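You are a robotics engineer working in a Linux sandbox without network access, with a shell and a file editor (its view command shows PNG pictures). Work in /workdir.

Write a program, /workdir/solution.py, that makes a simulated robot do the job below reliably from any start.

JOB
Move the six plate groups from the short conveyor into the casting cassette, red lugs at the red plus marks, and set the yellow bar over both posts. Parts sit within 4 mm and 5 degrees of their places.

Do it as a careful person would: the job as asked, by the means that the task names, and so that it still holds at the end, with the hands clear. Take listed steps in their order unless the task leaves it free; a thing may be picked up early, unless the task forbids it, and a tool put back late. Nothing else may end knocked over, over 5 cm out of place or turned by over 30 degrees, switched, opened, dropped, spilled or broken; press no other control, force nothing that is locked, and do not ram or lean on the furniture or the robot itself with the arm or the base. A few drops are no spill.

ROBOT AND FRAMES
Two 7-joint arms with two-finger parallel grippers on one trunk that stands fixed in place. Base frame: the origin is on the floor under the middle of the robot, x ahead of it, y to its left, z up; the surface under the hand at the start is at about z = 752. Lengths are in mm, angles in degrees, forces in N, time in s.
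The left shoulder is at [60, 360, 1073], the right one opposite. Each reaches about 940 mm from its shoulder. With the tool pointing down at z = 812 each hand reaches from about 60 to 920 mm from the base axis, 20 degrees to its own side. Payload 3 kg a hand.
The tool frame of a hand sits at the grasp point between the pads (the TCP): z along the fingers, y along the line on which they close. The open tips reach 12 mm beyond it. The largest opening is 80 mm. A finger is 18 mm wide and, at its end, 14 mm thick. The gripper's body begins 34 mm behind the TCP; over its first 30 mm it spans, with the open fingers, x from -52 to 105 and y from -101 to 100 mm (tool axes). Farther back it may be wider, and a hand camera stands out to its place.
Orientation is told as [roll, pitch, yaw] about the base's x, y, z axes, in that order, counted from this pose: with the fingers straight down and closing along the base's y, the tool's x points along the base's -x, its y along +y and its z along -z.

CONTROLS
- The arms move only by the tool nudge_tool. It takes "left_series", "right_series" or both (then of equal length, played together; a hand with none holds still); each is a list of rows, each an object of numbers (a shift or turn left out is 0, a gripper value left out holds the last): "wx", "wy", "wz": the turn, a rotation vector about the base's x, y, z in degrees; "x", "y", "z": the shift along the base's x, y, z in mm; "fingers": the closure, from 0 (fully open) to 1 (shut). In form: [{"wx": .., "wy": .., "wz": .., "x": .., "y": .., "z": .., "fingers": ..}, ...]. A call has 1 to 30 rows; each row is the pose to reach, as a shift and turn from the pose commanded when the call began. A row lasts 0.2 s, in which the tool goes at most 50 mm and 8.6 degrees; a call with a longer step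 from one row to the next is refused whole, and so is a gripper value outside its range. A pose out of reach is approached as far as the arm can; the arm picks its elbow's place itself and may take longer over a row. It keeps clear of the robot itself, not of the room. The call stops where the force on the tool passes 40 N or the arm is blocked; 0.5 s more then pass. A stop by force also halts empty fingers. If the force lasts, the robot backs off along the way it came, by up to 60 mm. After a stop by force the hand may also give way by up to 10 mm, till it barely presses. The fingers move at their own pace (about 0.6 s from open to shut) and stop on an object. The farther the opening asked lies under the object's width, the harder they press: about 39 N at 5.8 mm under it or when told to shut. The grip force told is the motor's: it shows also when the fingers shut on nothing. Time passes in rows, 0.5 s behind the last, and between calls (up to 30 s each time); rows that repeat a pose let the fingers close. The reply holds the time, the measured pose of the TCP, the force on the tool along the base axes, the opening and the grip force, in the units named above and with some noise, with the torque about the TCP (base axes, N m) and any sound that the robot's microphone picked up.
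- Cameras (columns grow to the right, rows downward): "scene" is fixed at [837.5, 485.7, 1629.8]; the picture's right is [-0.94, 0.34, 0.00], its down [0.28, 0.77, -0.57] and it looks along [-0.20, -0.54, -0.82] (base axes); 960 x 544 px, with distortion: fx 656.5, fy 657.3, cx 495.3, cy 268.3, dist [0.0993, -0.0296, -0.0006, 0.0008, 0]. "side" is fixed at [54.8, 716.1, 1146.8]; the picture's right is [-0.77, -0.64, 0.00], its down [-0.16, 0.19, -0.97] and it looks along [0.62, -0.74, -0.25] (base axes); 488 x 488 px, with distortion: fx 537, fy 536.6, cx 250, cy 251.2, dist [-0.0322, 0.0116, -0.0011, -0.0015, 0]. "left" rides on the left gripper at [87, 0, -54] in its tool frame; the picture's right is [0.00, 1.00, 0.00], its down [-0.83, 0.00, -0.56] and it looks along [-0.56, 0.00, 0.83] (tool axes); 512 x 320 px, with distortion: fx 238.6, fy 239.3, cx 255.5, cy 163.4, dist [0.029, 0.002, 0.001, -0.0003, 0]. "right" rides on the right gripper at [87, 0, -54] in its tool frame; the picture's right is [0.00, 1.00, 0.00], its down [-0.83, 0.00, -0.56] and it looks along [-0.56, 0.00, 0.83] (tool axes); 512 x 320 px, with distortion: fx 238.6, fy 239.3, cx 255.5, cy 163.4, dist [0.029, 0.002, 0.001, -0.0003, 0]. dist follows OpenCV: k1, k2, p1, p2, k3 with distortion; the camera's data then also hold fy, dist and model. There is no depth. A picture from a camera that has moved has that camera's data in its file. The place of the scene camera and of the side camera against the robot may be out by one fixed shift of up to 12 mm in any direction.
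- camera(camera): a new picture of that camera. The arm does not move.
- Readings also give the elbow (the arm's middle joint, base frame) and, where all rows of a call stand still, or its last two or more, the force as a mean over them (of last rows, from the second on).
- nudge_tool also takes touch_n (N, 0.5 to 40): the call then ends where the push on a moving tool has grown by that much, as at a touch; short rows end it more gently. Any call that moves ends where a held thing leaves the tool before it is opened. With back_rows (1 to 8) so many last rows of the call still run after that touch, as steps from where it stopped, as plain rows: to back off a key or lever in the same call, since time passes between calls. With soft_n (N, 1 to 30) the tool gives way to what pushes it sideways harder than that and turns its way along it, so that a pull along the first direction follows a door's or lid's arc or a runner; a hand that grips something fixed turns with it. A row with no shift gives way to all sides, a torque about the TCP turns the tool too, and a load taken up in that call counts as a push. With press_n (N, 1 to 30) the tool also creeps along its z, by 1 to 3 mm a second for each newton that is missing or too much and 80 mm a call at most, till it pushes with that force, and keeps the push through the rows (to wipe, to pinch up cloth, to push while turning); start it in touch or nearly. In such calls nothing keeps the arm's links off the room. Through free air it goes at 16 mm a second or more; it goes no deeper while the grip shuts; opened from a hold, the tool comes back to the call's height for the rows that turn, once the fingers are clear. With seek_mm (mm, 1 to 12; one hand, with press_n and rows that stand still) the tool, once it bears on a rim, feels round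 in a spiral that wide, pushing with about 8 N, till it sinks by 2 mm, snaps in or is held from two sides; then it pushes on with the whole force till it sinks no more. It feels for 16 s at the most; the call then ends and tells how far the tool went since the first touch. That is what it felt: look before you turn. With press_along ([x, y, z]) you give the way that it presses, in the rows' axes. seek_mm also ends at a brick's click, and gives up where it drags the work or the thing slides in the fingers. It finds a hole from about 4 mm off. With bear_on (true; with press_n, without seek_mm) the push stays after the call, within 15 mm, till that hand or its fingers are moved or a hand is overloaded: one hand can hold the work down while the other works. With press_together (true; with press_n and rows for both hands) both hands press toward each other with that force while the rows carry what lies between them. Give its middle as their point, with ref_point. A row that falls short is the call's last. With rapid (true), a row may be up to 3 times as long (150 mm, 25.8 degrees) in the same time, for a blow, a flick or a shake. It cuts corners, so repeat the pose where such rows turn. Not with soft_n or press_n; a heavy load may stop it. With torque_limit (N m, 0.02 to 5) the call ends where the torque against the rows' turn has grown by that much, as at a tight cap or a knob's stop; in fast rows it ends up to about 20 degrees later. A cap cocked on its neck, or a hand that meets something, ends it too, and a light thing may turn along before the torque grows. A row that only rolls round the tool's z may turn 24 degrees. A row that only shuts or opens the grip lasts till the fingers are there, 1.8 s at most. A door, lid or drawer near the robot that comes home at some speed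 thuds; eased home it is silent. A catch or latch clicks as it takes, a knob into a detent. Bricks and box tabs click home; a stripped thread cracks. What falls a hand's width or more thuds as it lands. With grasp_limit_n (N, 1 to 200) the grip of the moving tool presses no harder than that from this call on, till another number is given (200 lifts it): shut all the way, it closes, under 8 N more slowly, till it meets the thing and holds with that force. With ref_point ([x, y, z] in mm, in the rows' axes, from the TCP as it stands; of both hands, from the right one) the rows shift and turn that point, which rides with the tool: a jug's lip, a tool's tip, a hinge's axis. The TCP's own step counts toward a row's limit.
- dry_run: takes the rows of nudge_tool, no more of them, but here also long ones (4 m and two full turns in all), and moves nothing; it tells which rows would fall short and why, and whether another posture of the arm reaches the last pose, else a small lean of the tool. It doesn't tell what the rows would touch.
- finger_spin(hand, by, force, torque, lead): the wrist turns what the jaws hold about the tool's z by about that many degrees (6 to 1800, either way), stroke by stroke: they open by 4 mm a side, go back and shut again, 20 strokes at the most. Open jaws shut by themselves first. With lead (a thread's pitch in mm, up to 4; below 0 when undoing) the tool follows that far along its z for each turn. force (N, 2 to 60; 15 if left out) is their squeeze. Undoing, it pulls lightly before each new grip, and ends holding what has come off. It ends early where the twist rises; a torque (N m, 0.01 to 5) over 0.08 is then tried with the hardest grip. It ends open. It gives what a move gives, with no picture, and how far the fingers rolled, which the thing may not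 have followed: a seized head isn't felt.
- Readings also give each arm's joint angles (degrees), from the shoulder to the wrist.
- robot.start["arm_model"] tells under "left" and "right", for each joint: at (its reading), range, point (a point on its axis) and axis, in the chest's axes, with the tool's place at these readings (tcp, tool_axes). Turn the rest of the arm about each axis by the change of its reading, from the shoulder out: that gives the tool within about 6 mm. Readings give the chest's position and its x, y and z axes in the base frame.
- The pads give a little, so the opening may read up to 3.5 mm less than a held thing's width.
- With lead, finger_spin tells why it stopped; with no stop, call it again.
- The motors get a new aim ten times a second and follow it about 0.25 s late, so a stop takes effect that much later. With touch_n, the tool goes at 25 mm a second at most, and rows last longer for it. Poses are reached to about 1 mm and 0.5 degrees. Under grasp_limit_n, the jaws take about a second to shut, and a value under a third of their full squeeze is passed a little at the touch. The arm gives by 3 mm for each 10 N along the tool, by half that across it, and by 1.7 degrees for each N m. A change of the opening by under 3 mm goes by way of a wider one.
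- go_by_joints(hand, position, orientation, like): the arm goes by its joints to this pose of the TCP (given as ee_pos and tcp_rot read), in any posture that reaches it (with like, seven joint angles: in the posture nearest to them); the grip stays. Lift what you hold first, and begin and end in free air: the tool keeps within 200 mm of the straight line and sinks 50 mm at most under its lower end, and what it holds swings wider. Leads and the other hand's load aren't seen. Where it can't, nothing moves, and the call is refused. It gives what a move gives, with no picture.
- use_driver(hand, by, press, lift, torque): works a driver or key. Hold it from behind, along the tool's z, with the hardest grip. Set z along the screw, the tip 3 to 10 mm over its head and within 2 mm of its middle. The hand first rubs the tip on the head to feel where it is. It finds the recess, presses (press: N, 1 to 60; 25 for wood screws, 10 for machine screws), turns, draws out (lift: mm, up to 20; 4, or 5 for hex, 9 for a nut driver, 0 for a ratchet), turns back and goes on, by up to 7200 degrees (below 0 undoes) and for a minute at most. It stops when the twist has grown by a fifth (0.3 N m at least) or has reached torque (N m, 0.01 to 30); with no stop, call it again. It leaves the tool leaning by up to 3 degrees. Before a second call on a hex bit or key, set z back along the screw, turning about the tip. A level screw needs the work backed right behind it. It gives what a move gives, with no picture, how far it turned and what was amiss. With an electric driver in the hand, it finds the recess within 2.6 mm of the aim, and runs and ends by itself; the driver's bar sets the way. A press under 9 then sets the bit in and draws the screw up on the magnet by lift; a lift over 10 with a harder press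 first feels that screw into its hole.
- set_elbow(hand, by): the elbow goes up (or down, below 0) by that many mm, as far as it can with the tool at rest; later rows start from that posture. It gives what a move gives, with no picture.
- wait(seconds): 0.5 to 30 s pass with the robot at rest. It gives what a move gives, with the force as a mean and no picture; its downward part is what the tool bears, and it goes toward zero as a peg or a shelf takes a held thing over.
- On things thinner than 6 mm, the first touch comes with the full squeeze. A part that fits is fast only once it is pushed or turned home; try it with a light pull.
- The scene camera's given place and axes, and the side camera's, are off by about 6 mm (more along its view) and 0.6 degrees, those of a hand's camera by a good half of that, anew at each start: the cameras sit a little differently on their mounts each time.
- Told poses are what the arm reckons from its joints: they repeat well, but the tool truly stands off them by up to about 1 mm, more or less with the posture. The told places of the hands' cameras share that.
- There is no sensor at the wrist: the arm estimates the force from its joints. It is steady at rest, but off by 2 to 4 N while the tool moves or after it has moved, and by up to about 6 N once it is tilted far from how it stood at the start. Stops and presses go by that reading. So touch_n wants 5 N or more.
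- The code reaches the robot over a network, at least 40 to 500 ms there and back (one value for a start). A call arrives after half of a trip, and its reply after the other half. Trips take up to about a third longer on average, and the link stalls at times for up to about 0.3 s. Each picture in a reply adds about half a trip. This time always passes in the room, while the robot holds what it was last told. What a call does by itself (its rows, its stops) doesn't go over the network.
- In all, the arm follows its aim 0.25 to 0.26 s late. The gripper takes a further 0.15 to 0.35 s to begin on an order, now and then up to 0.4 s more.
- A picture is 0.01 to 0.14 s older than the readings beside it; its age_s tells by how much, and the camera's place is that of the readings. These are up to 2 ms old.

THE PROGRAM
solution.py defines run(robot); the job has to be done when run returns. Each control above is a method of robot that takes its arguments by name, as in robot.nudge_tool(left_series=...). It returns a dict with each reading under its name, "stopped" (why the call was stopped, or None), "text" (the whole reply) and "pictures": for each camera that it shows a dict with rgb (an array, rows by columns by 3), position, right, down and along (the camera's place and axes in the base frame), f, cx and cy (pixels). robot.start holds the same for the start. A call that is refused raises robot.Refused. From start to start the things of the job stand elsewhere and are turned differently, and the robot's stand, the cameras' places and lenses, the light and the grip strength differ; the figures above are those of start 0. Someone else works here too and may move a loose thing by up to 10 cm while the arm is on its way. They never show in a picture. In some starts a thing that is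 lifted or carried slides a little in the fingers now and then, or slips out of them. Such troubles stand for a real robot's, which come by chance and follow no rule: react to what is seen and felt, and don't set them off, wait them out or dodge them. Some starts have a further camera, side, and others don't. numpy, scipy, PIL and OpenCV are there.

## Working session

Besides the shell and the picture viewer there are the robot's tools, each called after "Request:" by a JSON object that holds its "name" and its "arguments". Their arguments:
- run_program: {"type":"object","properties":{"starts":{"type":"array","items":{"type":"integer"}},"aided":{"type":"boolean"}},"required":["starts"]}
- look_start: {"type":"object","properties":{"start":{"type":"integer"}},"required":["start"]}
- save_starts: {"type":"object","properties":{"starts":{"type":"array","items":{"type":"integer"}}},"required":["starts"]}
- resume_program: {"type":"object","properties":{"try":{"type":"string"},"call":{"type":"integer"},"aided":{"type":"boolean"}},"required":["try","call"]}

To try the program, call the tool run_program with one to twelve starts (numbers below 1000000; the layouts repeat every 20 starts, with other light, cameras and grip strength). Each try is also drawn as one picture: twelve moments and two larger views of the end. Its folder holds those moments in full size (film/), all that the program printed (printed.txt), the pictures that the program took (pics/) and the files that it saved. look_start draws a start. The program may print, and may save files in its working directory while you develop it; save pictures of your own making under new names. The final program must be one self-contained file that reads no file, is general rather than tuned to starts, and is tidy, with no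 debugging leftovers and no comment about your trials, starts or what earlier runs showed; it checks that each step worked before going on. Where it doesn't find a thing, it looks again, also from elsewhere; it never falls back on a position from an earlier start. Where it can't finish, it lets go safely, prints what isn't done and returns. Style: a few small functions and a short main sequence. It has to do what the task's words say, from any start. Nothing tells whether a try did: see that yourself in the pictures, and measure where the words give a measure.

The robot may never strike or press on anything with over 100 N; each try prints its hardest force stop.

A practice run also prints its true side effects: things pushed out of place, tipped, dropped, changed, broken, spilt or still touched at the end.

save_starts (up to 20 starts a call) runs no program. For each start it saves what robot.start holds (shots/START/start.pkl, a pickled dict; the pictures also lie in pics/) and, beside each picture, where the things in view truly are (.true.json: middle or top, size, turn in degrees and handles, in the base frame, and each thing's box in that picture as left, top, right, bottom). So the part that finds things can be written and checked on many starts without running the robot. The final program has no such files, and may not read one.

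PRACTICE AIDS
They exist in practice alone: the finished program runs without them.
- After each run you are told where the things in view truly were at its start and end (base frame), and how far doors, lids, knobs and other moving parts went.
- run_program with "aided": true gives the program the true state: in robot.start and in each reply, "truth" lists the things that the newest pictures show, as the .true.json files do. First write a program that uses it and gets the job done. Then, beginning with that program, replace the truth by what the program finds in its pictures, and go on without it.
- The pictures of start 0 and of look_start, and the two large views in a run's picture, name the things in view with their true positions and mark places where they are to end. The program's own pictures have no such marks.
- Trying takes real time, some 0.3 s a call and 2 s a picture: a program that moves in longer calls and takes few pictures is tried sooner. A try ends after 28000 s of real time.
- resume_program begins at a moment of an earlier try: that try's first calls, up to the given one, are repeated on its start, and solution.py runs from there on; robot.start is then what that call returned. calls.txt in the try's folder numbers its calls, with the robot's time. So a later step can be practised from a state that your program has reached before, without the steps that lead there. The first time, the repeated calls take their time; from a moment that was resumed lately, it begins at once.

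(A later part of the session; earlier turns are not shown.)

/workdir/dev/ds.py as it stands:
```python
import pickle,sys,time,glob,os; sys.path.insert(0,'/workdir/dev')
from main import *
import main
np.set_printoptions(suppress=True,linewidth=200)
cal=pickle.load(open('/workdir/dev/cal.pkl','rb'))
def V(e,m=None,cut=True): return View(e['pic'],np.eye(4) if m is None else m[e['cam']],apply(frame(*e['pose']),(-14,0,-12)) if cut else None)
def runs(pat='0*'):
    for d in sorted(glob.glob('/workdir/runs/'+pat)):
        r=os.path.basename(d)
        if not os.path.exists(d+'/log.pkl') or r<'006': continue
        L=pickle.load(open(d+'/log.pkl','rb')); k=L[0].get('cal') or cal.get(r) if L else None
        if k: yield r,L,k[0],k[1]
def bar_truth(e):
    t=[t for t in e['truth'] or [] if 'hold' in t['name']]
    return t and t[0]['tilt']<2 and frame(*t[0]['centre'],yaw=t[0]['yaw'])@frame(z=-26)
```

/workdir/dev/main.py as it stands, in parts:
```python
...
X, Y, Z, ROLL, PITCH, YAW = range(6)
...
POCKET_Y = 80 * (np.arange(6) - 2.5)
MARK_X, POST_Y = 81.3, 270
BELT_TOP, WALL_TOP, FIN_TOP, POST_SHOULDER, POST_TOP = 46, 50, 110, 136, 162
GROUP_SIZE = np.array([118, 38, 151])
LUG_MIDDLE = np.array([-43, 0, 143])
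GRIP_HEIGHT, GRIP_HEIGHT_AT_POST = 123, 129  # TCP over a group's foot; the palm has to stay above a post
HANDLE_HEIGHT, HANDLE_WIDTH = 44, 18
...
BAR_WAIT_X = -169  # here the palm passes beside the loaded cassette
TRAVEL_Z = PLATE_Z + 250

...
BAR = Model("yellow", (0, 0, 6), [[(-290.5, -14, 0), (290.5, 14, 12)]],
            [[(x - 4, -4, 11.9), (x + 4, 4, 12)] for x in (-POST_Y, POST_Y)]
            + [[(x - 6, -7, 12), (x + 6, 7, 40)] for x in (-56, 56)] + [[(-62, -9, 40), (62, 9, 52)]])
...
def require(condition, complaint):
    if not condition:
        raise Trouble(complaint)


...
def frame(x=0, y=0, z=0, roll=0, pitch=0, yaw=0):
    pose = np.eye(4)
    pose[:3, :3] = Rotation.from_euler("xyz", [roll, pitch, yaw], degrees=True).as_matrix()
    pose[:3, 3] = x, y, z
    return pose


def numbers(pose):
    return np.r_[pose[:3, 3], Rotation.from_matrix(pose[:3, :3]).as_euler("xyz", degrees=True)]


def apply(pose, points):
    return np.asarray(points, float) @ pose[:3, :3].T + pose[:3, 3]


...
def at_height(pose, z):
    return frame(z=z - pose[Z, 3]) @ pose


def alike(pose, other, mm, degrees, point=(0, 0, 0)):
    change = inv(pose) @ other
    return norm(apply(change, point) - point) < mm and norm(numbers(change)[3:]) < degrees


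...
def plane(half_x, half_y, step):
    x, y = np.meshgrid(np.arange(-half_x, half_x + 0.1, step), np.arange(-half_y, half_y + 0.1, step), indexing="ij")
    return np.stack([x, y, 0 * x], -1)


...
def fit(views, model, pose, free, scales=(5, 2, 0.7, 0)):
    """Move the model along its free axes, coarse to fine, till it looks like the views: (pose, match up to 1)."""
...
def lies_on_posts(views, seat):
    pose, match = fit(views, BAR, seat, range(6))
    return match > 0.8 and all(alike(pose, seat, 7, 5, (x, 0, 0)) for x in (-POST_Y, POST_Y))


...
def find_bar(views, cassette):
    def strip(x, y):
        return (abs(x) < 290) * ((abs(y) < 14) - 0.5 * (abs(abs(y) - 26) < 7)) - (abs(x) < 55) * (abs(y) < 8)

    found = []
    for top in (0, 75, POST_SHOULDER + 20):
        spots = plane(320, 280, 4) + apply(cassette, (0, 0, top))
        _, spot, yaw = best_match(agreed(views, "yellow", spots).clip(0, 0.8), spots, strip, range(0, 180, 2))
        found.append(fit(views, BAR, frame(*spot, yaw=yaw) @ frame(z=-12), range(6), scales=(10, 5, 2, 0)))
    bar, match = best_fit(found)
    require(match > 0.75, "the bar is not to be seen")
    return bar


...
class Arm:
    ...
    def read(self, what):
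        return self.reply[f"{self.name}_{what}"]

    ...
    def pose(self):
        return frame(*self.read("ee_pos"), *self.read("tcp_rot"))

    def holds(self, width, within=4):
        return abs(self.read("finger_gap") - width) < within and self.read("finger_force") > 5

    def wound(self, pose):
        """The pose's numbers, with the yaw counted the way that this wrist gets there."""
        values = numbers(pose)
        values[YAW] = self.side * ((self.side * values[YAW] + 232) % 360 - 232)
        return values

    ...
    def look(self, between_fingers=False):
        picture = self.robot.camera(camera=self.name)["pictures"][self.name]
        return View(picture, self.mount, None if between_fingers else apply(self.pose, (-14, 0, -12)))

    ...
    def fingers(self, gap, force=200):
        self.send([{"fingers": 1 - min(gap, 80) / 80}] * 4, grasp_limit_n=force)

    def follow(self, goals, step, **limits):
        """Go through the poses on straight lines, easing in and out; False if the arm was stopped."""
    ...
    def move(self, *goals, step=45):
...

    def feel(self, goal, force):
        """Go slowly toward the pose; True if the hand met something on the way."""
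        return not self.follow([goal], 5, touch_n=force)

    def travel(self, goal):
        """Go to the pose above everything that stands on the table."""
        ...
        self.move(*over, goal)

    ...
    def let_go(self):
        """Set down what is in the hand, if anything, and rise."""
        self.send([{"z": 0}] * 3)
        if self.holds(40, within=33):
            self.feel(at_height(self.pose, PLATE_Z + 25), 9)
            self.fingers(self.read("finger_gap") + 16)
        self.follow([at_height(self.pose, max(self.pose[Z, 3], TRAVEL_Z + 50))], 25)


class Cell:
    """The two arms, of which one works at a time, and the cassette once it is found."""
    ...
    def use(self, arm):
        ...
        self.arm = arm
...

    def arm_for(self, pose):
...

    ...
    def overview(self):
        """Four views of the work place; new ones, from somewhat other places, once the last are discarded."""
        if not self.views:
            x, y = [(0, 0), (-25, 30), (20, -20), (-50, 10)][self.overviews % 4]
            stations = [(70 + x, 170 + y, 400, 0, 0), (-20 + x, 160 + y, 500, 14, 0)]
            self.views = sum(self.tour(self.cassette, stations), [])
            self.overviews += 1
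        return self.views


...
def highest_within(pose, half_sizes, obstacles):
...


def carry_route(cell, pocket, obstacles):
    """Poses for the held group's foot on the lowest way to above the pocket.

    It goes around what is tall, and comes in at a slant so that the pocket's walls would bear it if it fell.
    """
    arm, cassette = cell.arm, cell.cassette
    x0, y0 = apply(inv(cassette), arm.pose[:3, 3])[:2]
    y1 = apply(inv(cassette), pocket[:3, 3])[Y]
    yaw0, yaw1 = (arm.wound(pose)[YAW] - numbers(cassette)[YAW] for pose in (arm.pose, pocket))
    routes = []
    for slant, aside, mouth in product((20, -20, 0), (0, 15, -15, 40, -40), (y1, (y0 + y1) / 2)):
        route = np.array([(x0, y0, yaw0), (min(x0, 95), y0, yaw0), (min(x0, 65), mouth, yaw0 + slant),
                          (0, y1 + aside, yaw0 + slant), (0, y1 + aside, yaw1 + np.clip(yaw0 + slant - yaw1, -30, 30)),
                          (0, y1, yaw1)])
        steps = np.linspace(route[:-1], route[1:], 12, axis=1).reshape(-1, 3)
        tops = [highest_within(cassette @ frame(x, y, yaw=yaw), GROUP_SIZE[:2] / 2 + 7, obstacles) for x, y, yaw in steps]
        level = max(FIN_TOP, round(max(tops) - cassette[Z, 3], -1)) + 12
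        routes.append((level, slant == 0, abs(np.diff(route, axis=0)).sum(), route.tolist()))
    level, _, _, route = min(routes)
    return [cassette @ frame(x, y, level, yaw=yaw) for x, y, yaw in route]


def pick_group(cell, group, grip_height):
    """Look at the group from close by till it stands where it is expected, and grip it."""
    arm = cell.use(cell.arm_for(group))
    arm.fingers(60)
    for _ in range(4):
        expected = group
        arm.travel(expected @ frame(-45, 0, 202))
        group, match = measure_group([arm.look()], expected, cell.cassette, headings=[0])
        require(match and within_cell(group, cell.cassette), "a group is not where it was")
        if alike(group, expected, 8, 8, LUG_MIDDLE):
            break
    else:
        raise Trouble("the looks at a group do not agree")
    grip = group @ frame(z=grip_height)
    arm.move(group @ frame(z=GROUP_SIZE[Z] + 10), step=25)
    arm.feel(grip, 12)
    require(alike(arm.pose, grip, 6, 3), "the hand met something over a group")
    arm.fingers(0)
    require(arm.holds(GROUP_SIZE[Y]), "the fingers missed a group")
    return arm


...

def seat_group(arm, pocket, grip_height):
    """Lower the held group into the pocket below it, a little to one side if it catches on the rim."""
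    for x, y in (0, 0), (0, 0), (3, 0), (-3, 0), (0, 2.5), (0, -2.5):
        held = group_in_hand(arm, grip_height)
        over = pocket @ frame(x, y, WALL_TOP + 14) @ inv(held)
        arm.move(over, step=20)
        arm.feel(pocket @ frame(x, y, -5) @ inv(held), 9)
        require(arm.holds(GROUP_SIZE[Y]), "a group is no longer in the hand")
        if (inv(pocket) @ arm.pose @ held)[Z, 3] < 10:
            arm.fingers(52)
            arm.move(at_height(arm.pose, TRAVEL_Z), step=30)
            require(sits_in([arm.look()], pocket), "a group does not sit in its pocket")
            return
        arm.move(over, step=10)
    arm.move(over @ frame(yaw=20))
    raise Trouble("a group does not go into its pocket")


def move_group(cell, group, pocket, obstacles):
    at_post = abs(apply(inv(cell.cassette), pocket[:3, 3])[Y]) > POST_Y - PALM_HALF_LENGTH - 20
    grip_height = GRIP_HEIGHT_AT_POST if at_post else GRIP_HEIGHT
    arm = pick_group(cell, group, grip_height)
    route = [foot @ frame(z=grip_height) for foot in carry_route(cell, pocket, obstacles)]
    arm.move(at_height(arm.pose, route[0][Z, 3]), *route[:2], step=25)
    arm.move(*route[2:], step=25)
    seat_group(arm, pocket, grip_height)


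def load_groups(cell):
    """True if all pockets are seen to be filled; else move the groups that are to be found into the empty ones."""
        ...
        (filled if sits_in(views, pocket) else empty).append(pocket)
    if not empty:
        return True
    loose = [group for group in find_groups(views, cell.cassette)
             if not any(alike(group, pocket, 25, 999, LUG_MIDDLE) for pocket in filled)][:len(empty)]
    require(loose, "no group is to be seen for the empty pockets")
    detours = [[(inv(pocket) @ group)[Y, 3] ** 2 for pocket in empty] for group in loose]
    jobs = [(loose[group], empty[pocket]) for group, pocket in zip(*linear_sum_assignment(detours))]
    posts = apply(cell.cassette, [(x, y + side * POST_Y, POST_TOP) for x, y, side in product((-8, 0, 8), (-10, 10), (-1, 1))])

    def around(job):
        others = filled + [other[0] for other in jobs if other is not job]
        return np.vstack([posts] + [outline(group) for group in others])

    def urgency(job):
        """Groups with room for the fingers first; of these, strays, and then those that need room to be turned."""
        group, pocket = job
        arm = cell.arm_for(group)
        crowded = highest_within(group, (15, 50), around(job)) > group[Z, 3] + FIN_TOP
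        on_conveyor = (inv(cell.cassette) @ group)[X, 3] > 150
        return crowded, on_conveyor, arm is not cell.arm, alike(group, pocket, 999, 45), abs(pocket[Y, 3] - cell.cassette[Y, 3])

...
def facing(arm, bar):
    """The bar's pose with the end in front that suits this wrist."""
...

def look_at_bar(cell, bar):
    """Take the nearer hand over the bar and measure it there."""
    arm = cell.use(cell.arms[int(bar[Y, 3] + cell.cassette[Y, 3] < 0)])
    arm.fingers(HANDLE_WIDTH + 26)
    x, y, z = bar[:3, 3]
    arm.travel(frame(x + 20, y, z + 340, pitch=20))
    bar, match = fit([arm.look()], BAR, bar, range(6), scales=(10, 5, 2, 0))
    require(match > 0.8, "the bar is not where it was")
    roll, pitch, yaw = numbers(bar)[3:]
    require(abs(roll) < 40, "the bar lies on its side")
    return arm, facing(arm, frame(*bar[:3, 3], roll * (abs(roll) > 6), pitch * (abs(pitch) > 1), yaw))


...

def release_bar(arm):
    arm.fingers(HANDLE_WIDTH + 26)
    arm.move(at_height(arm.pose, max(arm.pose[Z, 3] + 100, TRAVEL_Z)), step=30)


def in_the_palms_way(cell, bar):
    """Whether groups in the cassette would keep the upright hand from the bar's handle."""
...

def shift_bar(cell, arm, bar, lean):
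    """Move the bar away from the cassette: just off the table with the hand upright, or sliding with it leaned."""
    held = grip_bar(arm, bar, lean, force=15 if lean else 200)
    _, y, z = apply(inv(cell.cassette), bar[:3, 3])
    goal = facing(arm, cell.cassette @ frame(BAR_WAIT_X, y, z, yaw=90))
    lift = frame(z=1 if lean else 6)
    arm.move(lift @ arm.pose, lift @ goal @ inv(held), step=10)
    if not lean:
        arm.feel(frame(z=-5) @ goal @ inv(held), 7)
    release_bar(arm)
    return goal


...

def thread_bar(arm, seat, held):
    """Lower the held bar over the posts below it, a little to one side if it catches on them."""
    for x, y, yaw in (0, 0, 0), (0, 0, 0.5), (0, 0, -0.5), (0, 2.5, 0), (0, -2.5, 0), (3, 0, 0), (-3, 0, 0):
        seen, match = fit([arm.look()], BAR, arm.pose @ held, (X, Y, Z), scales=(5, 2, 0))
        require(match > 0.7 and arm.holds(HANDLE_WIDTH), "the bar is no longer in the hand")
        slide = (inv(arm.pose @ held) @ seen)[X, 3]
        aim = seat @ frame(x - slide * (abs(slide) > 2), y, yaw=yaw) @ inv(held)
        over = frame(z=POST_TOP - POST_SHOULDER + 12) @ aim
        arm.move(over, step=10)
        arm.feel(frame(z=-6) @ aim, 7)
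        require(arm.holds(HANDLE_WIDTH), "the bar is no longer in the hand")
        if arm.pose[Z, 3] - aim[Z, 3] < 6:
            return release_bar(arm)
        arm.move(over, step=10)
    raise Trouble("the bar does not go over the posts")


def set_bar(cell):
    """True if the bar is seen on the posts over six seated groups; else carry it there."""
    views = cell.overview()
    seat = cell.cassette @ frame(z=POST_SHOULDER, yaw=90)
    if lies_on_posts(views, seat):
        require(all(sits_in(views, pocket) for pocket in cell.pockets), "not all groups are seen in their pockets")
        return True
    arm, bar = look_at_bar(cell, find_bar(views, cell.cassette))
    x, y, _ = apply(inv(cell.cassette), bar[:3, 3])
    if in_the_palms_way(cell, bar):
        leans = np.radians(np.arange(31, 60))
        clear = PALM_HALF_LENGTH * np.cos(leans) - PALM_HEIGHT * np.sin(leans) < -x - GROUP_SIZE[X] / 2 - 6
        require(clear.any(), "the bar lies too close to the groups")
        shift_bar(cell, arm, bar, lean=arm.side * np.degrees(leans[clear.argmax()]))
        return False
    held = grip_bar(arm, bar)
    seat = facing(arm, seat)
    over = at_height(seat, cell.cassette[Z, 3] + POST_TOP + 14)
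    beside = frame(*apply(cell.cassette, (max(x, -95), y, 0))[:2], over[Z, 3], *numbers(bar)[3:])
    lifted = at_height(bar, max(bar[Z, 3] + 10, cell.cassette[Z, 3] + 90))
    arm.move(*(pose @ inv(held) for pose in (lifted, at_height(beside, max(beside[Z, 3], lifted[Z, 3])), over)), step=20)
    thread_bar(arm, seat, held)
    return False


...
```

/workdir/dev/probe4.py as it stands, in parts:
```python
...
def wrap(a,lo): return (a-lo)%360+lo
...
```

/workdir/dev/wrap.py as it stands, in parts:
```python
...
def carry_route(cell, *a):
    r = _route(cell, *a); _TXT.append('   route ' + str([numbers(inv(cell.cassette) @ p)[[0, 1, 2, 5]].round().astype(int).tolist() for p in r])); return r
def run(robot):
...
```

```bash
cd /workdir && python - <<'EOF'
s=open('dev/main.py').read()
def rep(a,b,n=1):
    global s
    assert s.count(a)>=1,a
    s=s.replace(a,b)
def between(a,b,new):
    global s
    i=s.index(a); j=s.index(b,i) if b else len(s); s=s[:i]+new+s[j:]
rep("MARK_X, POST_Y = 81.3, 270","MARK_X, FIN_X, POST_Y = 81.3, 154, 270")
rep("GRIP_HEIGHT, GRIP_HEIGHT_AT_POST = 123, 129","GRIP_HEIGHT, GRIP_HEIGHT_AT_POST = 122, 128")
rep("TRAVEL_Z = ","CLEARANCE = 7  # under a carried group\nTRAVEL_Z = ")
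rep('''    def feel(self, goal, force):
        """Go slowly toward the pose; True if the hand met something on the way."""
        return not self.follow([goal], 5, touch_n=force)''','''    def feel(self, *goals, force=9):
        """Go slowly through the poses; True if the hand met something on the way."""
        return not self.follow(goals, 5, touch_n=force)''')
rep("PLATE_Z + 25), 9)","PLATE_Z + 25))")
rep("arm.feel(grip, 12)","arm.feel(grip, force=12)")
rep("@ inv(held), 9)","@ inv(held))")
rep("@ inv(held), 7)","@ inv(held), force=7)")
rep("@ aim, 7)","@ aim, force=7)")
rep("[(0, 0), (-25, 30), (20, -20), (-50, 10)]","[(0, 0), (-25, 30), (10, 40), (-45, -10)]")
rep("[(70 + x, 170 + y, 400, 0, 0), (-20 + x, 160 + y, 500, 14, 0)]","[(60 + x, 170 + y, 420, 8, 0), (-10 + x, 160 + y, 530, 10, 0)]")
between("def carry_route(","def pick_group(",'''def carry_route(cell, hand, pocket, obstacles):
    """Poses for the held group's foot: up and over the conveyor's fins, then on the lowest way to above the pocket.

    It goes around what is tall, and comes in at a slant so that the pocket's walls would bear it if it slid.
    """
    cassette = cell.cassette
    x0, y0 = apply(inv(cassette), hand[:3, 3])[:2]
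    y1 = apply(inv(cassette), pocket[:3, 3])[Y]
    yaw0, yaw1 = (cell.arm.wound(pose)[YAW] - numbers(cassette)[YAW] for pose in (hand, pocket))

    def level(*route):
        steps = np.linspace(route[:-1], route[1:], 12).reshape(-1, 3)
        top = max(highest_within(cassette @ frame(x, y, yaw=yaw), GROUP_SIZE[:2] / 2 + 7, obstacles) for x, y, yaw in steps)
        return max(WALL_TOP, top - cassette[Z, 3]) + CLEARANCE

    out = [(x0, y0, yaw0), (min(x0, FIN_X - 69), y0, yaw0)]
    routes = []
    for slant, aside, mouth in product((20, -20, 0), (0, 15, -15, 40, -40), (y1, (y0 + y1) / 2)):
        nearly = yaw1 + np.clip(yaw0 + slant - yaw1, -30, 30)
        route = [out[1], (min(x0, 65), mouth, yaw0 + slant), (0, y1 + aside, yaw0 + slant), (0, y1 + aside, nearly),
                 (0, y1, yaw1)]
        routes.append((level(*route) // 20, slant == 0, abs(np.diff(route, axis=0)).sum(), route))
    route = min(routes)[-1]
    low = level(*route)
    return ([cassette @ frame(x, y, max(level(*out), low), yaw=yaw) for x, y, yaw in out],
            [cassette @ frame(x, y, low, yaw=yaw) for x, y, yaw in route[1:]])


''')
rep("over = pocket @ frame(x, y, WALL_TOP + 14) @ inv(held)","over = pocket @ frame(x, y, WALL_TOP + CLEARANCE) @ inv(held)")
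between("    route = [foot @ frame(z=grip_height)","    seat_group(arm, pocket, grip_height)\n\n",'''    out, across = ([foot @ frame(z=grip_height) for foot in leg] for leg in carry_route(cell, arm.pose, pocket, obstacles))
    lifted = at_height(arm.pose, out[0][Z, 3] + min(abs(numbers(arm.pose)[PITCH]), 25))
    arm.move(lifted, *out, step=25)
    require(not arm.feel(*across), "a group slid or met something over the cassette")
''')
rep('''    posts = apply(cell.cassette, [(x, y + side * POST_Y, POST_TOP) for x, y, side in product((-8, 0, 8), (-10, 10), (-1, 1))])
''','''    posts = [(x, y + side * POST_Y, POST_TOP) for x, y, side in product((-8, 0, 8), (-10, 10), (-1, 1))]
    fins = plane(35, 320, 10).reshape(-1, 3) + (FIN_X + 35, 0, FIN_TOP)
''')
rep("np.vstack([posts] + [","np.vstack([apply(cell.cassette, np.r_[posts, fins])] + [")
# bar
rep('''    return match > 0.8 and all(alike(pose, seat, 7''','''    return match > 0.6 and all(alike(pose, seat, 7''')
rep("pose, match = fit(views, BAR, seat, range(6))","pose, match = fit(views, BAR, seat, range(6), scales=(2, 0))")
rep('''    require(match > 0.75, "the bar is not to be seen")
    return bar
''','''    require(match > 0.6, "the bar is not to be seen")
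    roll, pitch, yaw = numbers(bar)[3:]
    require(abs(roll) < 40, "the bar lies on its side")
    return frame(*bar[:3, 3], roll * (abs(roll) > 6), pitch * (abs(pitch) > 1.5), yaw)
''')
between("def look_at_bar(","def release_bar(",'''def confirm_bar(arm, bar):
    """The bar's exact pose from close by, if it lies where it is expected."""
    seen, match = fit([arm.look()], BAR, bar, (X, Y, YAW))
    require(match > 0.6 and alike(seen, bar, 8, 3), "the bar is not where it should be")
    return seen


def grip_bar(cell, bar, lean=0, force=200):
    """Grip the handle with the nearer hand, leaned away from the cassette: (arm, the bar's pose in the hand)."""
    arm = cell.use(cell.arms[int(bar[Y, 3] + cell.cassette[Y, 3] < 0)])
    bar, handle = facing(arm, bar), frame(z=HANDLE_HEIGHT + lean / 15, roll=lean * arm.side)
    arm.fingers(HANDLE_WIDTH + 26)
    arm.travel(frame(z=130) @ bar @ handle)
    grip = confirm_bar(arm, bar) @ handle
    arm.move(frame(z=30) @ grip, step=20)
    require(not arm.feel(grip, force=12), "the hand met something over the bar")
    arm.fingers(0, force)
    require(arm.holds(HANDLE_WIDTH + lean / 5, within=6), "the fingers missed the bar's handle")
    return arm, inv(handle)


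''')
between("def shift_bar(","def thread_bar(",'''def shift_bar(cell, bar, lean):
    """Move the bar away from the cassette: just off the table with the hand upright, or sliding with it leaned."""
    arm, held = grip_bar(cell, bar, lean, force=15 if lean else 200)
    _, y, z = apply(inv(cell.cassette), bar[:3, 3])
    goal = facing(arm, cell.cassette @ frame(BAR_WAIT_X, y, z, yaw=90))
    lift = frame(z=1 if lean else 6)
    arm.move(lift @ arm.pose, lift @ goal @ inv(held), step=10)
    if not lean:
        arm.feel(frame(z=-5) @ goal @ inv(held), force=7)
    release_bar(arm)
    return confirm_bar(arm, goal)


def make_room(cell):
    """True once the bar lies where the hand can take it beside the loaded cassette."""
    bar = find_bar(cell.overview(), cell.cassette)
    if in_the_palms_way(cell, bar):
        bar = shift_bar(cell, bar, lean=0)
    return not in_the_palms_way(cell, bar)


''')
rep("require(match > 0.7 and arm.holds(HANDLE_WIDTH)","require(match > 0.6 and arm.holds(HANDLE_WIDTH)")
rep("if arm.pose[Z, 3] - aim[Z, 3] < 6:","if arm.pose[Z, 3] - aim[Z, 3] < 10:")
rep("arm.feel(frame(z=-6) @ aim","arm.feel(frame(z=-8) @ aim")
rep("    arm, bar = look_at_bar(cell, find_bar(views, cell.cassette))\n","    bar = find_bar(views, cell.cassette)\n")
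rep("shift_bar(cell, arm, bar, lean=arm.side * np.degrees(leans[clear.argmax()]))","shift_bar(cell, bar, lean=np.degrees(leans[clear.argmax()]))")
rep('''    held = grip_bar(arm, bar)
    seat = facing(arm, seat)
''','''    arm, held = grip_bar(cell, bar)
    bar, seat = arm.pose @ held, facing(arm, seat)
''')
open('dev/main.py','w').write(s)
w=open('dev/wrap.py').read()
w=w.replace("for p in r])); return r","for p in r[0] + r[1]])); return r")
open('dev/wrap.py','w').write(w)
EOF
cat dev/main.py dev/wrap.py > solution.py; cat > dev/t14.py <<'EOF'
from ds import *
import json
class R: start={}
for st in range(20):
    T=json.load(open(glob.glob(f'/workdir/shots/{st}/**/*scene*.true.json',recursive=True)[0]))
    T=T if isinstance(T,list) else T.get('things',T)
    G=[frame(*t['centre'],yaw=t['yaw'])@frame(z=-75) for t in T if 'plate group' in t['name']]
    if len(G)!=6: print(st,len(G)); continue
    ys=sorted(g[1,3] for g in G); cy=round(np.median(ys-100*(np.arange(6)-2.5))/50)*50; cx=round((np.median([g[0,3] for g in G])-190)/25)*25
    cell=Cell(R); cell.cassette=frame(cx,cy,752); cell.pockets=[cell.cassette@frame(y=y,yaw=180*(i%2==0)) for i,y in enumerate(POCKET_Y)]
    cell.arm=cell.arms[st%2]; cell.views=[1]; main.sits_in=lambda *a:False; main.find_groups=lambda *a:G; out=[]
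    def mg(cell,group,pocket,obst):
        cell.arm=cell.arm_for(group); a,b=carry_route(cell,group,pocket,obst)
        n=[numbers(inv(cell.cassette)@p) for p in a+b]
        out.append(f"{cell.arm.name[0]}{round(n[0][1])}>{round(n[-1][1])} z{round(n[0][2])}/{round(n[-1][2])} s{round((n[2][5]-n[1][5]))} a{round(n[3][1]-n[-1][1])}")
    main.move_group=mg; t=time.process_time(); load_groups(cell); print(st,cx,cy,' | '.join(out),round(time.process_time()-t,1))
EOF
cd dev; python t14.py
```

```text
0 575 0 l150>120 z117/57 s-20 a0 | l50>40 z117/57 s-20 a0 | l250>200 z117/57 s-20 a0 | r-49>-40 z117/57 s20 a-15 | r-250>-200 z117/57 s20 a15 | r-150>-120 z117/57 s-20 a0 0.7
1 475 -150 r-49>-40 z117/57 s20 a0 | r-250>-200 z117/57 s20 a15 | r50>40 z117/57 s-20 a0 | r-150>-120 z117/57 s-20 a0 | l150>120 z117/57 s-20 a15 | l250>200 z117/57 s-20 a0 0.7
2 425 -50 l150>120 z117/57 s-20 a0 | l51>40 z117/57 s-20 a0 | l250>200 z117/57 s-20 a0 | r-52>-40 z117/57 s20 a-15 | r-249>-200 z117/57 s20 a15 | r-150>-120 z117/57 s-20 a0 0.7
3 475 -100 r-50>-40 z117/57 s20 a0 | r-250>-200 z117/57 s20 a15 | r50>40 z117/57 s-20 a0 | r-150>-120 z117/57 s-20 a0 | l150>120 z117/57 s-20 a15 | l250>200 z117/57 s-20 a0 0.7
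4 525 -150 l150>120 z117/57 s-20 a0 | l249>200 z117/57 s-20 a0 | r-50>-40 z117/57 s20 a0 | r-250>-200 z117/57 s20 a15 | r50>40 z117/57 s-20 a0 | r-150>-120 z117/57 s-20 a0 0.7
5 425 -50 r-50>-40 z117/57 s20 a0 | r-250>-200 z117/57 s20 a15 | r-150>-120 z117/57 s-20 a0 | l150>120 z117/57 s-20 a0 | l50>40 z117/57 s-20 a0 | l250>200 z117/57 s-20 a0 0.7
6 425 0 l150>120 z117/57 s-20 a0 | l50>40 z117/57 s-20 a0 | l250>200 z117/57 s-20 a0 | r-50>-40 z117/57 s20 a-15 | r-250>-200 z117/57 s20 a15 | r-150>-120 z117/57 s-20 a0 0.7
7 475 -50 r-50>-40 z117/57 s20 a0 | r-250>-200 z117/57 s20 a15 | r-150>-120 z117/57 s-20 a0 | l150>120 z117/57 s-20 a0 | l50>40 z117/57 s-20 a0 | l250>200 z117/57 s-20 a0 0.6
8 475 -50 l150>120 z117/57 s-20 a0 | l50>40 z117/57 s-20 a0 | l250>200 z117/57 s-20 a0 | r-50>-40 z117/57 s20 a-15 | r-250>-200 z117/57 s20 a15 | r-150>-120 z117/57 s-20 a0 0.7
9 475 -100 r-50>-40 z117/57 s20 a0 | r-250>-200 z117/57 s20 a15 | r50>40 z117/57 s-20 a0 | r-150>-120 z117/57 s-20 a0 | l149>120 z117/57 s-20 a15 | l250>200 z117/57 s-20 a0 0.7
10 475 50 l-50>-40 z117/57 s-20 a0 | l150>120 z117/57 s-20 a0 | l50>40 z117/57 s-20 a0 | l250>200 z117/57 s-20 a0 | r-250>-200 z117/57 s20 a15 | r-150>-120 z117/57 s-20 a0 0.7
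11 425 -100 r-50>-40 z117/57 s20 a0 | r-250>-200 z117/57 s20 a15 | r52>40 z117/57 s-20 a0 | r-150>-120 z117/57 s-20 a0 | l150>120 z117/57 s-20 a15 | l250>200 z117/57 s-20 a0 0.7
12 575 -150 l250>200 z117/57 s-20 a0 | r58>40 z117/57 s20 a0 | r-50>-40 z117/57 s20 a-15 | r-262>-200 z117/57 s20 a15 | r-150>-120 z117/57 s-20 a0 | l150>120 z158/158 s-20 a0 0.6
13 475 0 r-50>-40 z117/57 s20 a0 | r-250>-200 z117/57 s20 a15 | r-150>-120 z117/57 s-20 a0 | l150>120 z117/57 s-20 a0 | l50>40 z117/57 s-20 a0 | l250>200 z117/57 s-20 a0 0.6
14 575 -150 l150>120 z117/57 s-20 a0 | l248>200 z117/57 s-20 a0 | r-50>-40 z117/57 s20 a0 | r-250>-200 z117/57 s20 a15 | r50>40 z117/57 s-20 a0 | r-153>-120 z117/57 s-20 a0 0.7
15 425 -100 r-50>-40 z117/57 s20 a0 | r-250>-200 z117/57 s20 a15 | r50>40 z117/57 s-20 a0 | r-150>-120 z117/57 s-20 a0 | l150>120 z117/57 s-20 a15 | l250>200 z117/57 s-20 a0 0.7
16 575 0 l150>120 z117/57 s-20 a0 | l50>40 z117/57 s-20 a0 | l250>200 z117/57 s-20 a0 | r-50>-40 z117/57 s20 a-15 | r-250>-200 z117/57 s20 a15 | r-150>-120 z117/57 s-20 a0 0.7
17 575 0 r-50>-40 z117/57 s20 a0 | r-250>-200 z117/57 s20 a15 | r-150>-120 z117/57 s-20 a0 | l150>120 z117/57 s-20 a0 | l50>40 z117/57 s-20 a0 | l250>200 z117/57 s20 a0 0.7
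18 525 0 l150>120 z117/57 s-20 a0 | l50>40 z117/57 s-20 a0 | l250>200 z117/57 s-20 a0 | r-49>-40 z117/57 s20 a-15 | r-250>-200 z117/57 s20 a15 | r-150>-120 z117/57 s-20 a0 0.6
19 475 -50 r-50>-40 z117/57 s20 a0 | r-250>-200 z117/57 s20 a15 | r-150>-120 z117/57 s-20 a0 | l150>120 z117/57 s-20 a0 | l50>40 z117/57 s-20 a0 | l250>200 z117/57 s-20 a0 0.7
```

```bash
cd /workdir && python - <<'EOF'
s=open('dev/main.py').read()
a="return crowded, on_conveyor, arm is not cell.arm, alike(group, pocket, 999, 45), abs(pocket[Y, 3] - cell.cassette[Y, 3])"
assert a in s
s=s.replace(a,"return crowded, on_conveyor, alike(group, pocket, 999, 45), arm is not cell.arm, abs(pocket[Y, 3] - cell.cassette[Y, 3])")
open('dev/main.py','w').write(s)
EOF
cat dev/main.py dev/wrap.py > solution.py; cd dev; python t14.py | grep -E "^12|158"
```

```text
12 575 -150 r58>40 z117/57 s20 a0 | r-50>-40 z117/57 s20 a-15 | r-262>-200 z117/57 s20 a15 | l150>120 z117/57 s-20 a15 | l250>200 z117/57 s-20 a0 | r-150>-120 z117/57 s-20 a0 0.7
```

Request:
{"name": "run_program", "arguments": {"starts": [4,9,11,12,2,5], "aided": true}}

```text
start 4: the program ran to its end; ended at 444 s after 171 calls; force stops 0; side effects: none; picture: runs/011_start4/film.png
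truly, at the start (base frame, mm): red-tipped plate group middle [721.0, 99.0, 873.0], turned 0.0 degrees; red-tipped plate group middle [715.0, 0.0, 873.0], turned 0.0 degrees; red-tipped plate group middle [715.0, -100.0, 873.0], turned 0.0 degrees; red-tipped plate group middle [715.0, -200.0, 873.0], turned 0.0 degrees; red-tipped plate group middle [715.0, -300.0, 873.0], turned 0.0 degrees; red-tipped plate group middle [715.0, -400.0, 873.0], turned 0.0 degrees; hold-down bar middle [378.0, -173.0, 766.0], turned -87.0 degrees; push-in vent plug middle [430.0, 483.0, 758.0], turned -90.0 degrees; cell link middle [525.0, 545.0, 751.0], turned 0.0 degrees; motorcycle battery case middle [565.0, 720.0, 797.0], turned -90.0 degrees; cell link middle [525.0, 495.0, 751.0], turned 0.0 degrees; cell link middle [525.0, 445.0, 751.0], turned 0.0 degrees; cell link middle [525.0, 395.0, 751.0], turned 0.0 degrees; cell link middle [525.0, 345.0, 751.0], turned 0.0 degrees; motorcycle battery cover middle [645.0, 445.0, 753.0], turned -90.0 degrees
truly, at the end (base frame, mm): red-tipped plate group middle [525.0, 49.0, 827.0], turned 0.0 degrees; red-tipped plate group middle [526.0, -30.0, 827.0], turned -180.0 degrees; red-tipped plate group middle [526.0, -111.0, 827.0], turned 0.0 degrees; red-tipped plate group middle [526.0, -190.0, 827.0], turned -180.0 degrees; red-tipped plate group middle [525.0, -269.0, 827.0], turned 0.0 degrees; red-tipped plate group middle [525.0, -349.0, 827.0], turned 180.0 degrees; hold-down bar middle [525.0, -150.0, 914.0], turned -90.0 degrees; push-in vent plug middle [430.0, 483.0, 758.0], turned -90.0 degrees; blue connector middle [405.0, -670.0, 756.0], turned 0.0 degrees; cell link middle [525.0, 495.0, 751.0], turned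 0.0 degrees; cell link middle [525.0, 545.0, 751.0], turned 0.0 degrees
Done: six groups sit in the cassette and the bar lies over both posts.
cpu 52 pictures 44

start 9: the program ran to its end; ended at 594 s after 209 calls; force stops 0; side effects: none; picture: runs/011_start9/film.png
truly, at the start (base frame, mm): red-tipped plate group middle [665.0, 150.0, 873.0], turned 0.0 degrees; red-tipped plate group middle [668.0, 49.0, 873.0], turned 3.0 degrees; red-tipped plate group middle [665.0, -50.0, 873.0], turned 0.0 degrees; red-tipped plate group middle [665.0, -150.0, 873.0], turned 0.0 degrees; red-tipped plate group middle [665.0, -250.0, 873.0], turned 0.0 degrees; red-tipped plate group middle [665.0, -350.0, 873.0], turned 0.0 degrees; hold-down bar middle [345.0, -39.0, 766.0], turned -89.0 degrees; leaflet middle [876.0, -100.0, 1073.0], turned -90.0 degrees
truly, at the end (base frame, mm): red-tipped plate group middle [475.0, 101.0, 827.0], turned 0.0 degrees; red-tipped plate group middle [476.0, 20.0, 827.0], turned 180.0 degrees; red-tipped plate group middle [476.0, -60.0, 827.0], turned 0.0 degrees; red-tipped plate group middle [476.0, -141.0, 827.0], turned -180.0 degrees; red-tipped plate group middle [475.0, -220.0, 827.0], turned 0.0 degrees; red-tipped plate group middle [474.0, -300.0, 827.0], turned 180.0 degrees; hold-down bar middle [475.0, -100.0, 914.0], turned -90.0 degrees; push-in vent plug middle [380.0, 532.0, 758.0], turned -90.0 degrees; blue connector middle [355.0, -620.0, 756.0], turned 0.0 degrees; cell link middle [475.0, 545.0, 751.0], turned 0.0 degrees; cell link middle [475.0, 495.0, 751.0], turned 0.0 degrees; cell link middle [475.0, 595.0, 751.0], turned 0.0 degrees; cell link middle [475.0, 445.0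, 751.0], turned 0.0 degrees
Looking again: the right hand was stopped: stopped in row 10 (right hand): the held thing left the tool; the commanded pose is now the measured one
Looking again: the right hand was stopped: stopped in row 8 (right hand): the held thing left the tool; the commanded pose is now the measured one
Done: six groups sit in the cassette and the bar lies over both posts.
cpu 127 pictures 54

start 11: the program ran to its end; ended at 1193 s after 424 calls; force stops 2, the hardest at 40 N; side effects: none; picture: runs/011_start11/film.png
truly, at the start (base frame, mm): red-tipped plate group middle [615.0, 150.0, 873.0], turned 0.0 degrees; red-tipped plate group middle [615.0, 50.0, 873.0], turned 0.0 degrees; red-tipped plate group middle [611.0, -48.0, 873.0], turned 1.0 degrees; red-tipped plate group middle [615.0, -150.0, 873.0], turned 0.0 degrees; red-tipped plate group middle [615.0, -250.0, 873.0], turned 0.0 degrees; red-tipped plate group middle [615.0, -350.0, 873.0], turned 0.0 degrees; hold-down bar middle [288.0, -110.0, 766.0], turned -90.0 degrees; leaflet middle [825.0, -98.0, 1073.0], turned -89.0 degrees; red connector middle [295.0, -675.0, 756.0], turned 0.0 degrees; blue connector middle [305.0, -620.0, 756.0], turned 0.0 degrees; red lead middle [430.0, -677.0, 749.0]; blue lead middle [440.0, -622.0, 749.0]; red connector middle [565.0, -675.0, 756.0], turned 180.0 degrees; blue connector middle [575.0, -620.0, 756.0], turned 180.0 degrees; cell link middle [425.0, 395.0, 751.0], turned 0.0 degrees
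truly, at the end (base frame, mm): red-tipped plate group middle [425.0, 100.0, 827.0], turned 0.0 degrees; red-tipped plate group middle [426.0, 21.0, 827.0], turned 180.0 degrees; red-tipped plate group middle [426.0, -60.0, 827.0], turned 0.0 degrees; red-tipped plate group middle [425.0, -139.0, 827.0], turned 180.0 degrees; red-tipped plate group middle [426.0, -228.0, 877.0], turned 19.0 degrees; red-tipped plate group middle [421.0, -310.0, 877.0], turned 151.0 degrees; hold-down bar middle [256.0, -107.0, 766.0], turned -90.0 degrees; push-in vent plug middle [330.0, 532.0, 758.0], turned -90.0 degrees; cell link middle [425.0, 495.0, 751.0], turned 0.0 degrees; cell link middle [425.0, 545.0, 751.0], turned 0.0 degrees; cell link middle [425.0, 445.0, 751.0], turned 0.0 degrees; cell link middle [425.0, 595.0, 751.0], turned 0.0 degrees; blue connector middle [305.0, -620.0, 756.0], turned 0.0 degrees; blue lead middle [440.0, -622.0, 749.0]; cell link middle [425.0, 395.0, 751.0], turned 0.0 degrees
Looking again: a group slid or met something over the cassette
Looking again: a group does not go into its pocket
Looking again: the right hand fell short of its aim
Looking again: a group slid or met something over the cassette
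Looking again: a group slid or met something over the cassette
Looking again: a group does not go into its pocket
Looking again: a group does not go into its pocket
Looking again: the right hand fell short of its aim
Looking again: a group slid or met something over the cassette
Looking again: a group does not go into its pocket
Not done: not all groups sit in the cassette, and the bar is not set.
cpu 353 pictures 106

start 12: the program ran to its end; ended at 517 s after 180 calls; force stops 0; side effects: none; picture: runs/011_start12/film.png
truly, at the start (base frame, mm): red-tipped plate group middle [765.0, 100.0, 873.0], turned 0.0 degrees; red-tipped plate group middle [765.0, 0.0, 873.0], turned 0.0 degrees; red-tipped plate group middle [768.0, -92.0, 873.0], turned -87.0 degrees; red-tipped plate group middle [765.0, -200.0, 873.0], turned 0.0 degrees; red-tipped plate group middle [765.0, -300.0, 873.0], turned 0.0 degrees; red-tipped plate group middle [767.0, -412.0, 873.0], turned -88.0 degrees; hold-down bar middle [442.0, -184.0, 766.0], turned -91.0 degrees; cell link middle [575.0, 345.0, 751.0], turned 0.0 degrees
truly, at the end (base frame, mm): red-tipped plate group middle [575.0, 49.0, 827.0], turned 0.0 degrees; red-tipped plate group middle [576.0, -30.0, 827.0], turned 180.0 degrees; red-tipped plate group middle [576.0, -110.0, 827.0], turned 0.0 degrees; red-tipped plate group middle [576.0, -191.0, 827.0], turned 180.0 degrees; red-tipped plate group middle [576.0, -270.0, 827.0], turned 0.0 degrees; red-tipped plate group middle [574.0, -351.0, 827.0], turned 180.0 degrees; hold-down bar middle [576.0, -151.0, 914.0], turned -90.0 degrees; push-in vent plug middle [480.0, 483.0, 758.0], turned -90.0 degrees
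Done: six groups sit in the cassette and the bar lies over both posts.
cpu 85 pictures 48

start 2: the program ran to its end; ended at 571 s after 208 calls; force stops 1, the hardest at 40 N; side effects: none; picture: runs/011_start2/film.png
truly, at the start (base frame, mm): red-tipped plate group middle [615.0, 200.0, 873.0], turned 0.0 degrees; red-tipped plate group middle [615.0, 100.0, 873.0], turned 0.0 degrees; red-tipped plate group middle [618.0, 1.0, 873.0], turned 0.0 degrees; red-tipped plate group middle [614.0, -102.0, 873.0], turned 1.0 degrees; red-tipped plate group middle [615.0, -200.0, 873.0], turned 0.0 degrees; red-tipped plate group middle [611.0, -299.0, 873.0], turned -1.0 degrees; hold-down bar middle [271.0, -79.0, 766.0], turned -88.0 degrees; leaflet middle [826.0, -50.0, 1073.0], turned -90.0 degrees; motorcycle battery cover middle [545.0, 545.0, 753.0], turned -90.0 degrees
truly, at the end (base frame, mm): red-tipped plate group middle [425.0, 149.0, 827.0], turned 0.0 degrees; red-tipped plate group middle [426.0, 70.0, 827.0], turned 180.0 degrees; red-tipped plate group middle [426.0, -11.0, 827.0], turned -1.0 degrees; red-tipped plate group middle [424.0, -91.0, 827.0], turned 180.0 degrees; red-tipped plate group middle [425.0, -171.0, 827.0], turned 0.0 degrees; red-tipped plate group middle [424.0, -251.0, 827.0], turned 180.0 degrees; hold-down bar middle [425.0, -49.0, 914.0], turned -90.0 degrees; push-in vent plug middle [330.0, 582.0, 758.0], turned -90.0 degrees; cell link middle [425.0, 545.0, 751.0], turned 0.0 degrees; cell link middle [425.0, 495.0, 751.0], turned 0.0 degrees; blue connector middle [305.0, -570.0, 756.0], turned 0.0 degrees; blue lead middle [440.0, -572.0, 749.0]; cell link middle [425.0,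 595.0, 751.0], turned 0.0 degrees; cell link middle [425.0, 445.0, 751.0], turned 0.0 degrees; red lead middle [430.0, -627.0, 749.0]; red connector middle [295.0, -625.0, 756.0], turned 0.0 degrees
Looking again: the left hand was stopped: stopped in row 9 (left hand): the held thing left the tool; the commanded pose is now the measured one
Looking again: the right hand was stopped: stopped in row 10 (right hand): the held thing left the tool; the commanded pose is now the measured one
Done: six groups sit in the cassette and the bar lies over both posts.
cpu 85 pictures 54

start 5: the program ran to its end; ended at 350 s after 132 calls; force stops 0; side effects: none; picture: runs/011_start5/film.png
truly, at the start (base frame, mm): red-tipped plate group middle [615.0, 200.0, 873.0], turned 0.0 degrees; red-tipped plate group middle [615.0, 100.0, 873.0], turned 0.0 degrees; red-tipped plate group middle [615.0, 0.0, 873.0], turned 0.0 degrees; red-tipped plate group middle [615.0, -100.0, 873.0], turned -4.0 degrees; red-tipped plate group middle [615.0, -200.0, 873.0], turned 0.0 degrees; red-tipped plate group middle [615.0, -300.0, 873.0], turned 0.0 degrees; hold-down bar middle [287.0, 15.0, 766.0], turned -93.0 degrees; leaflet middle [831.0, -50.0, 1073.0], turned -90.0 degrees; cell link middle [425.0, 445.0, 751.0], turned 0.0 degrees; cell link middle [425.0, 495.0, 751.0], turned 0.0 degrees; motorcycle battery cover middle [545.0, 545.0, 753.0], turned -90.0 degrees
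truly, at the end (base frame, mm): red-tipped plate group middle [615.0, 200.0, 873.0], turned 0.0 degrees; red-tipped plate group middle [615.0, 100.0, 873.0], turned 0.0 degrees; red-tipped plate group middle [615.0, 0.0, 873.0], turned 0.0 degrees; red-tipped plate group middle [615.0, -100.0, 873.0], turned -4.0 degrees; red-tipped plate group middle [615.0, -200.0, 873.0], turned 0.0 degrees; red-tipped plate group middle [615.0, -300.0, 873.0], turned 0.0 degrees; hold-down bar middle [287.0, 15.0, 766.0], turned -93.0 degrees; push-in vent plug middle [330.0, 583.0, 758.0], turned -90.0 degrees; cell link middle [425.0, 495.0, 751.0], turned 0.0 degrees; cell link middle [425.0, 545.0, 751.0], turned 0.0 degrees; blue lead middle [440.0, -572.0, 749.0]; cell link middle [425.0, 445.0, 751.0], turned 0.0 degrees; cell link middle [425.0, 595.0, 751.0], turned 0.0 degrees; red lead middle [430.0, -627.0, 749.0]; cell link middle [425.0, 645.0, 751.0], turned 0.0 degrees
Looking again: too few plus marks are to be seen
Looking again: too few plus marks are to be seen
Looking again: too few plus marks are to be seen
Looking again: too few plus marks are to be seen
Looking again: too few plus marks are to be seen
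Not done: the cassette was not found; no group is loaded and the bar is not set.
cpu 3 pictures 50
```

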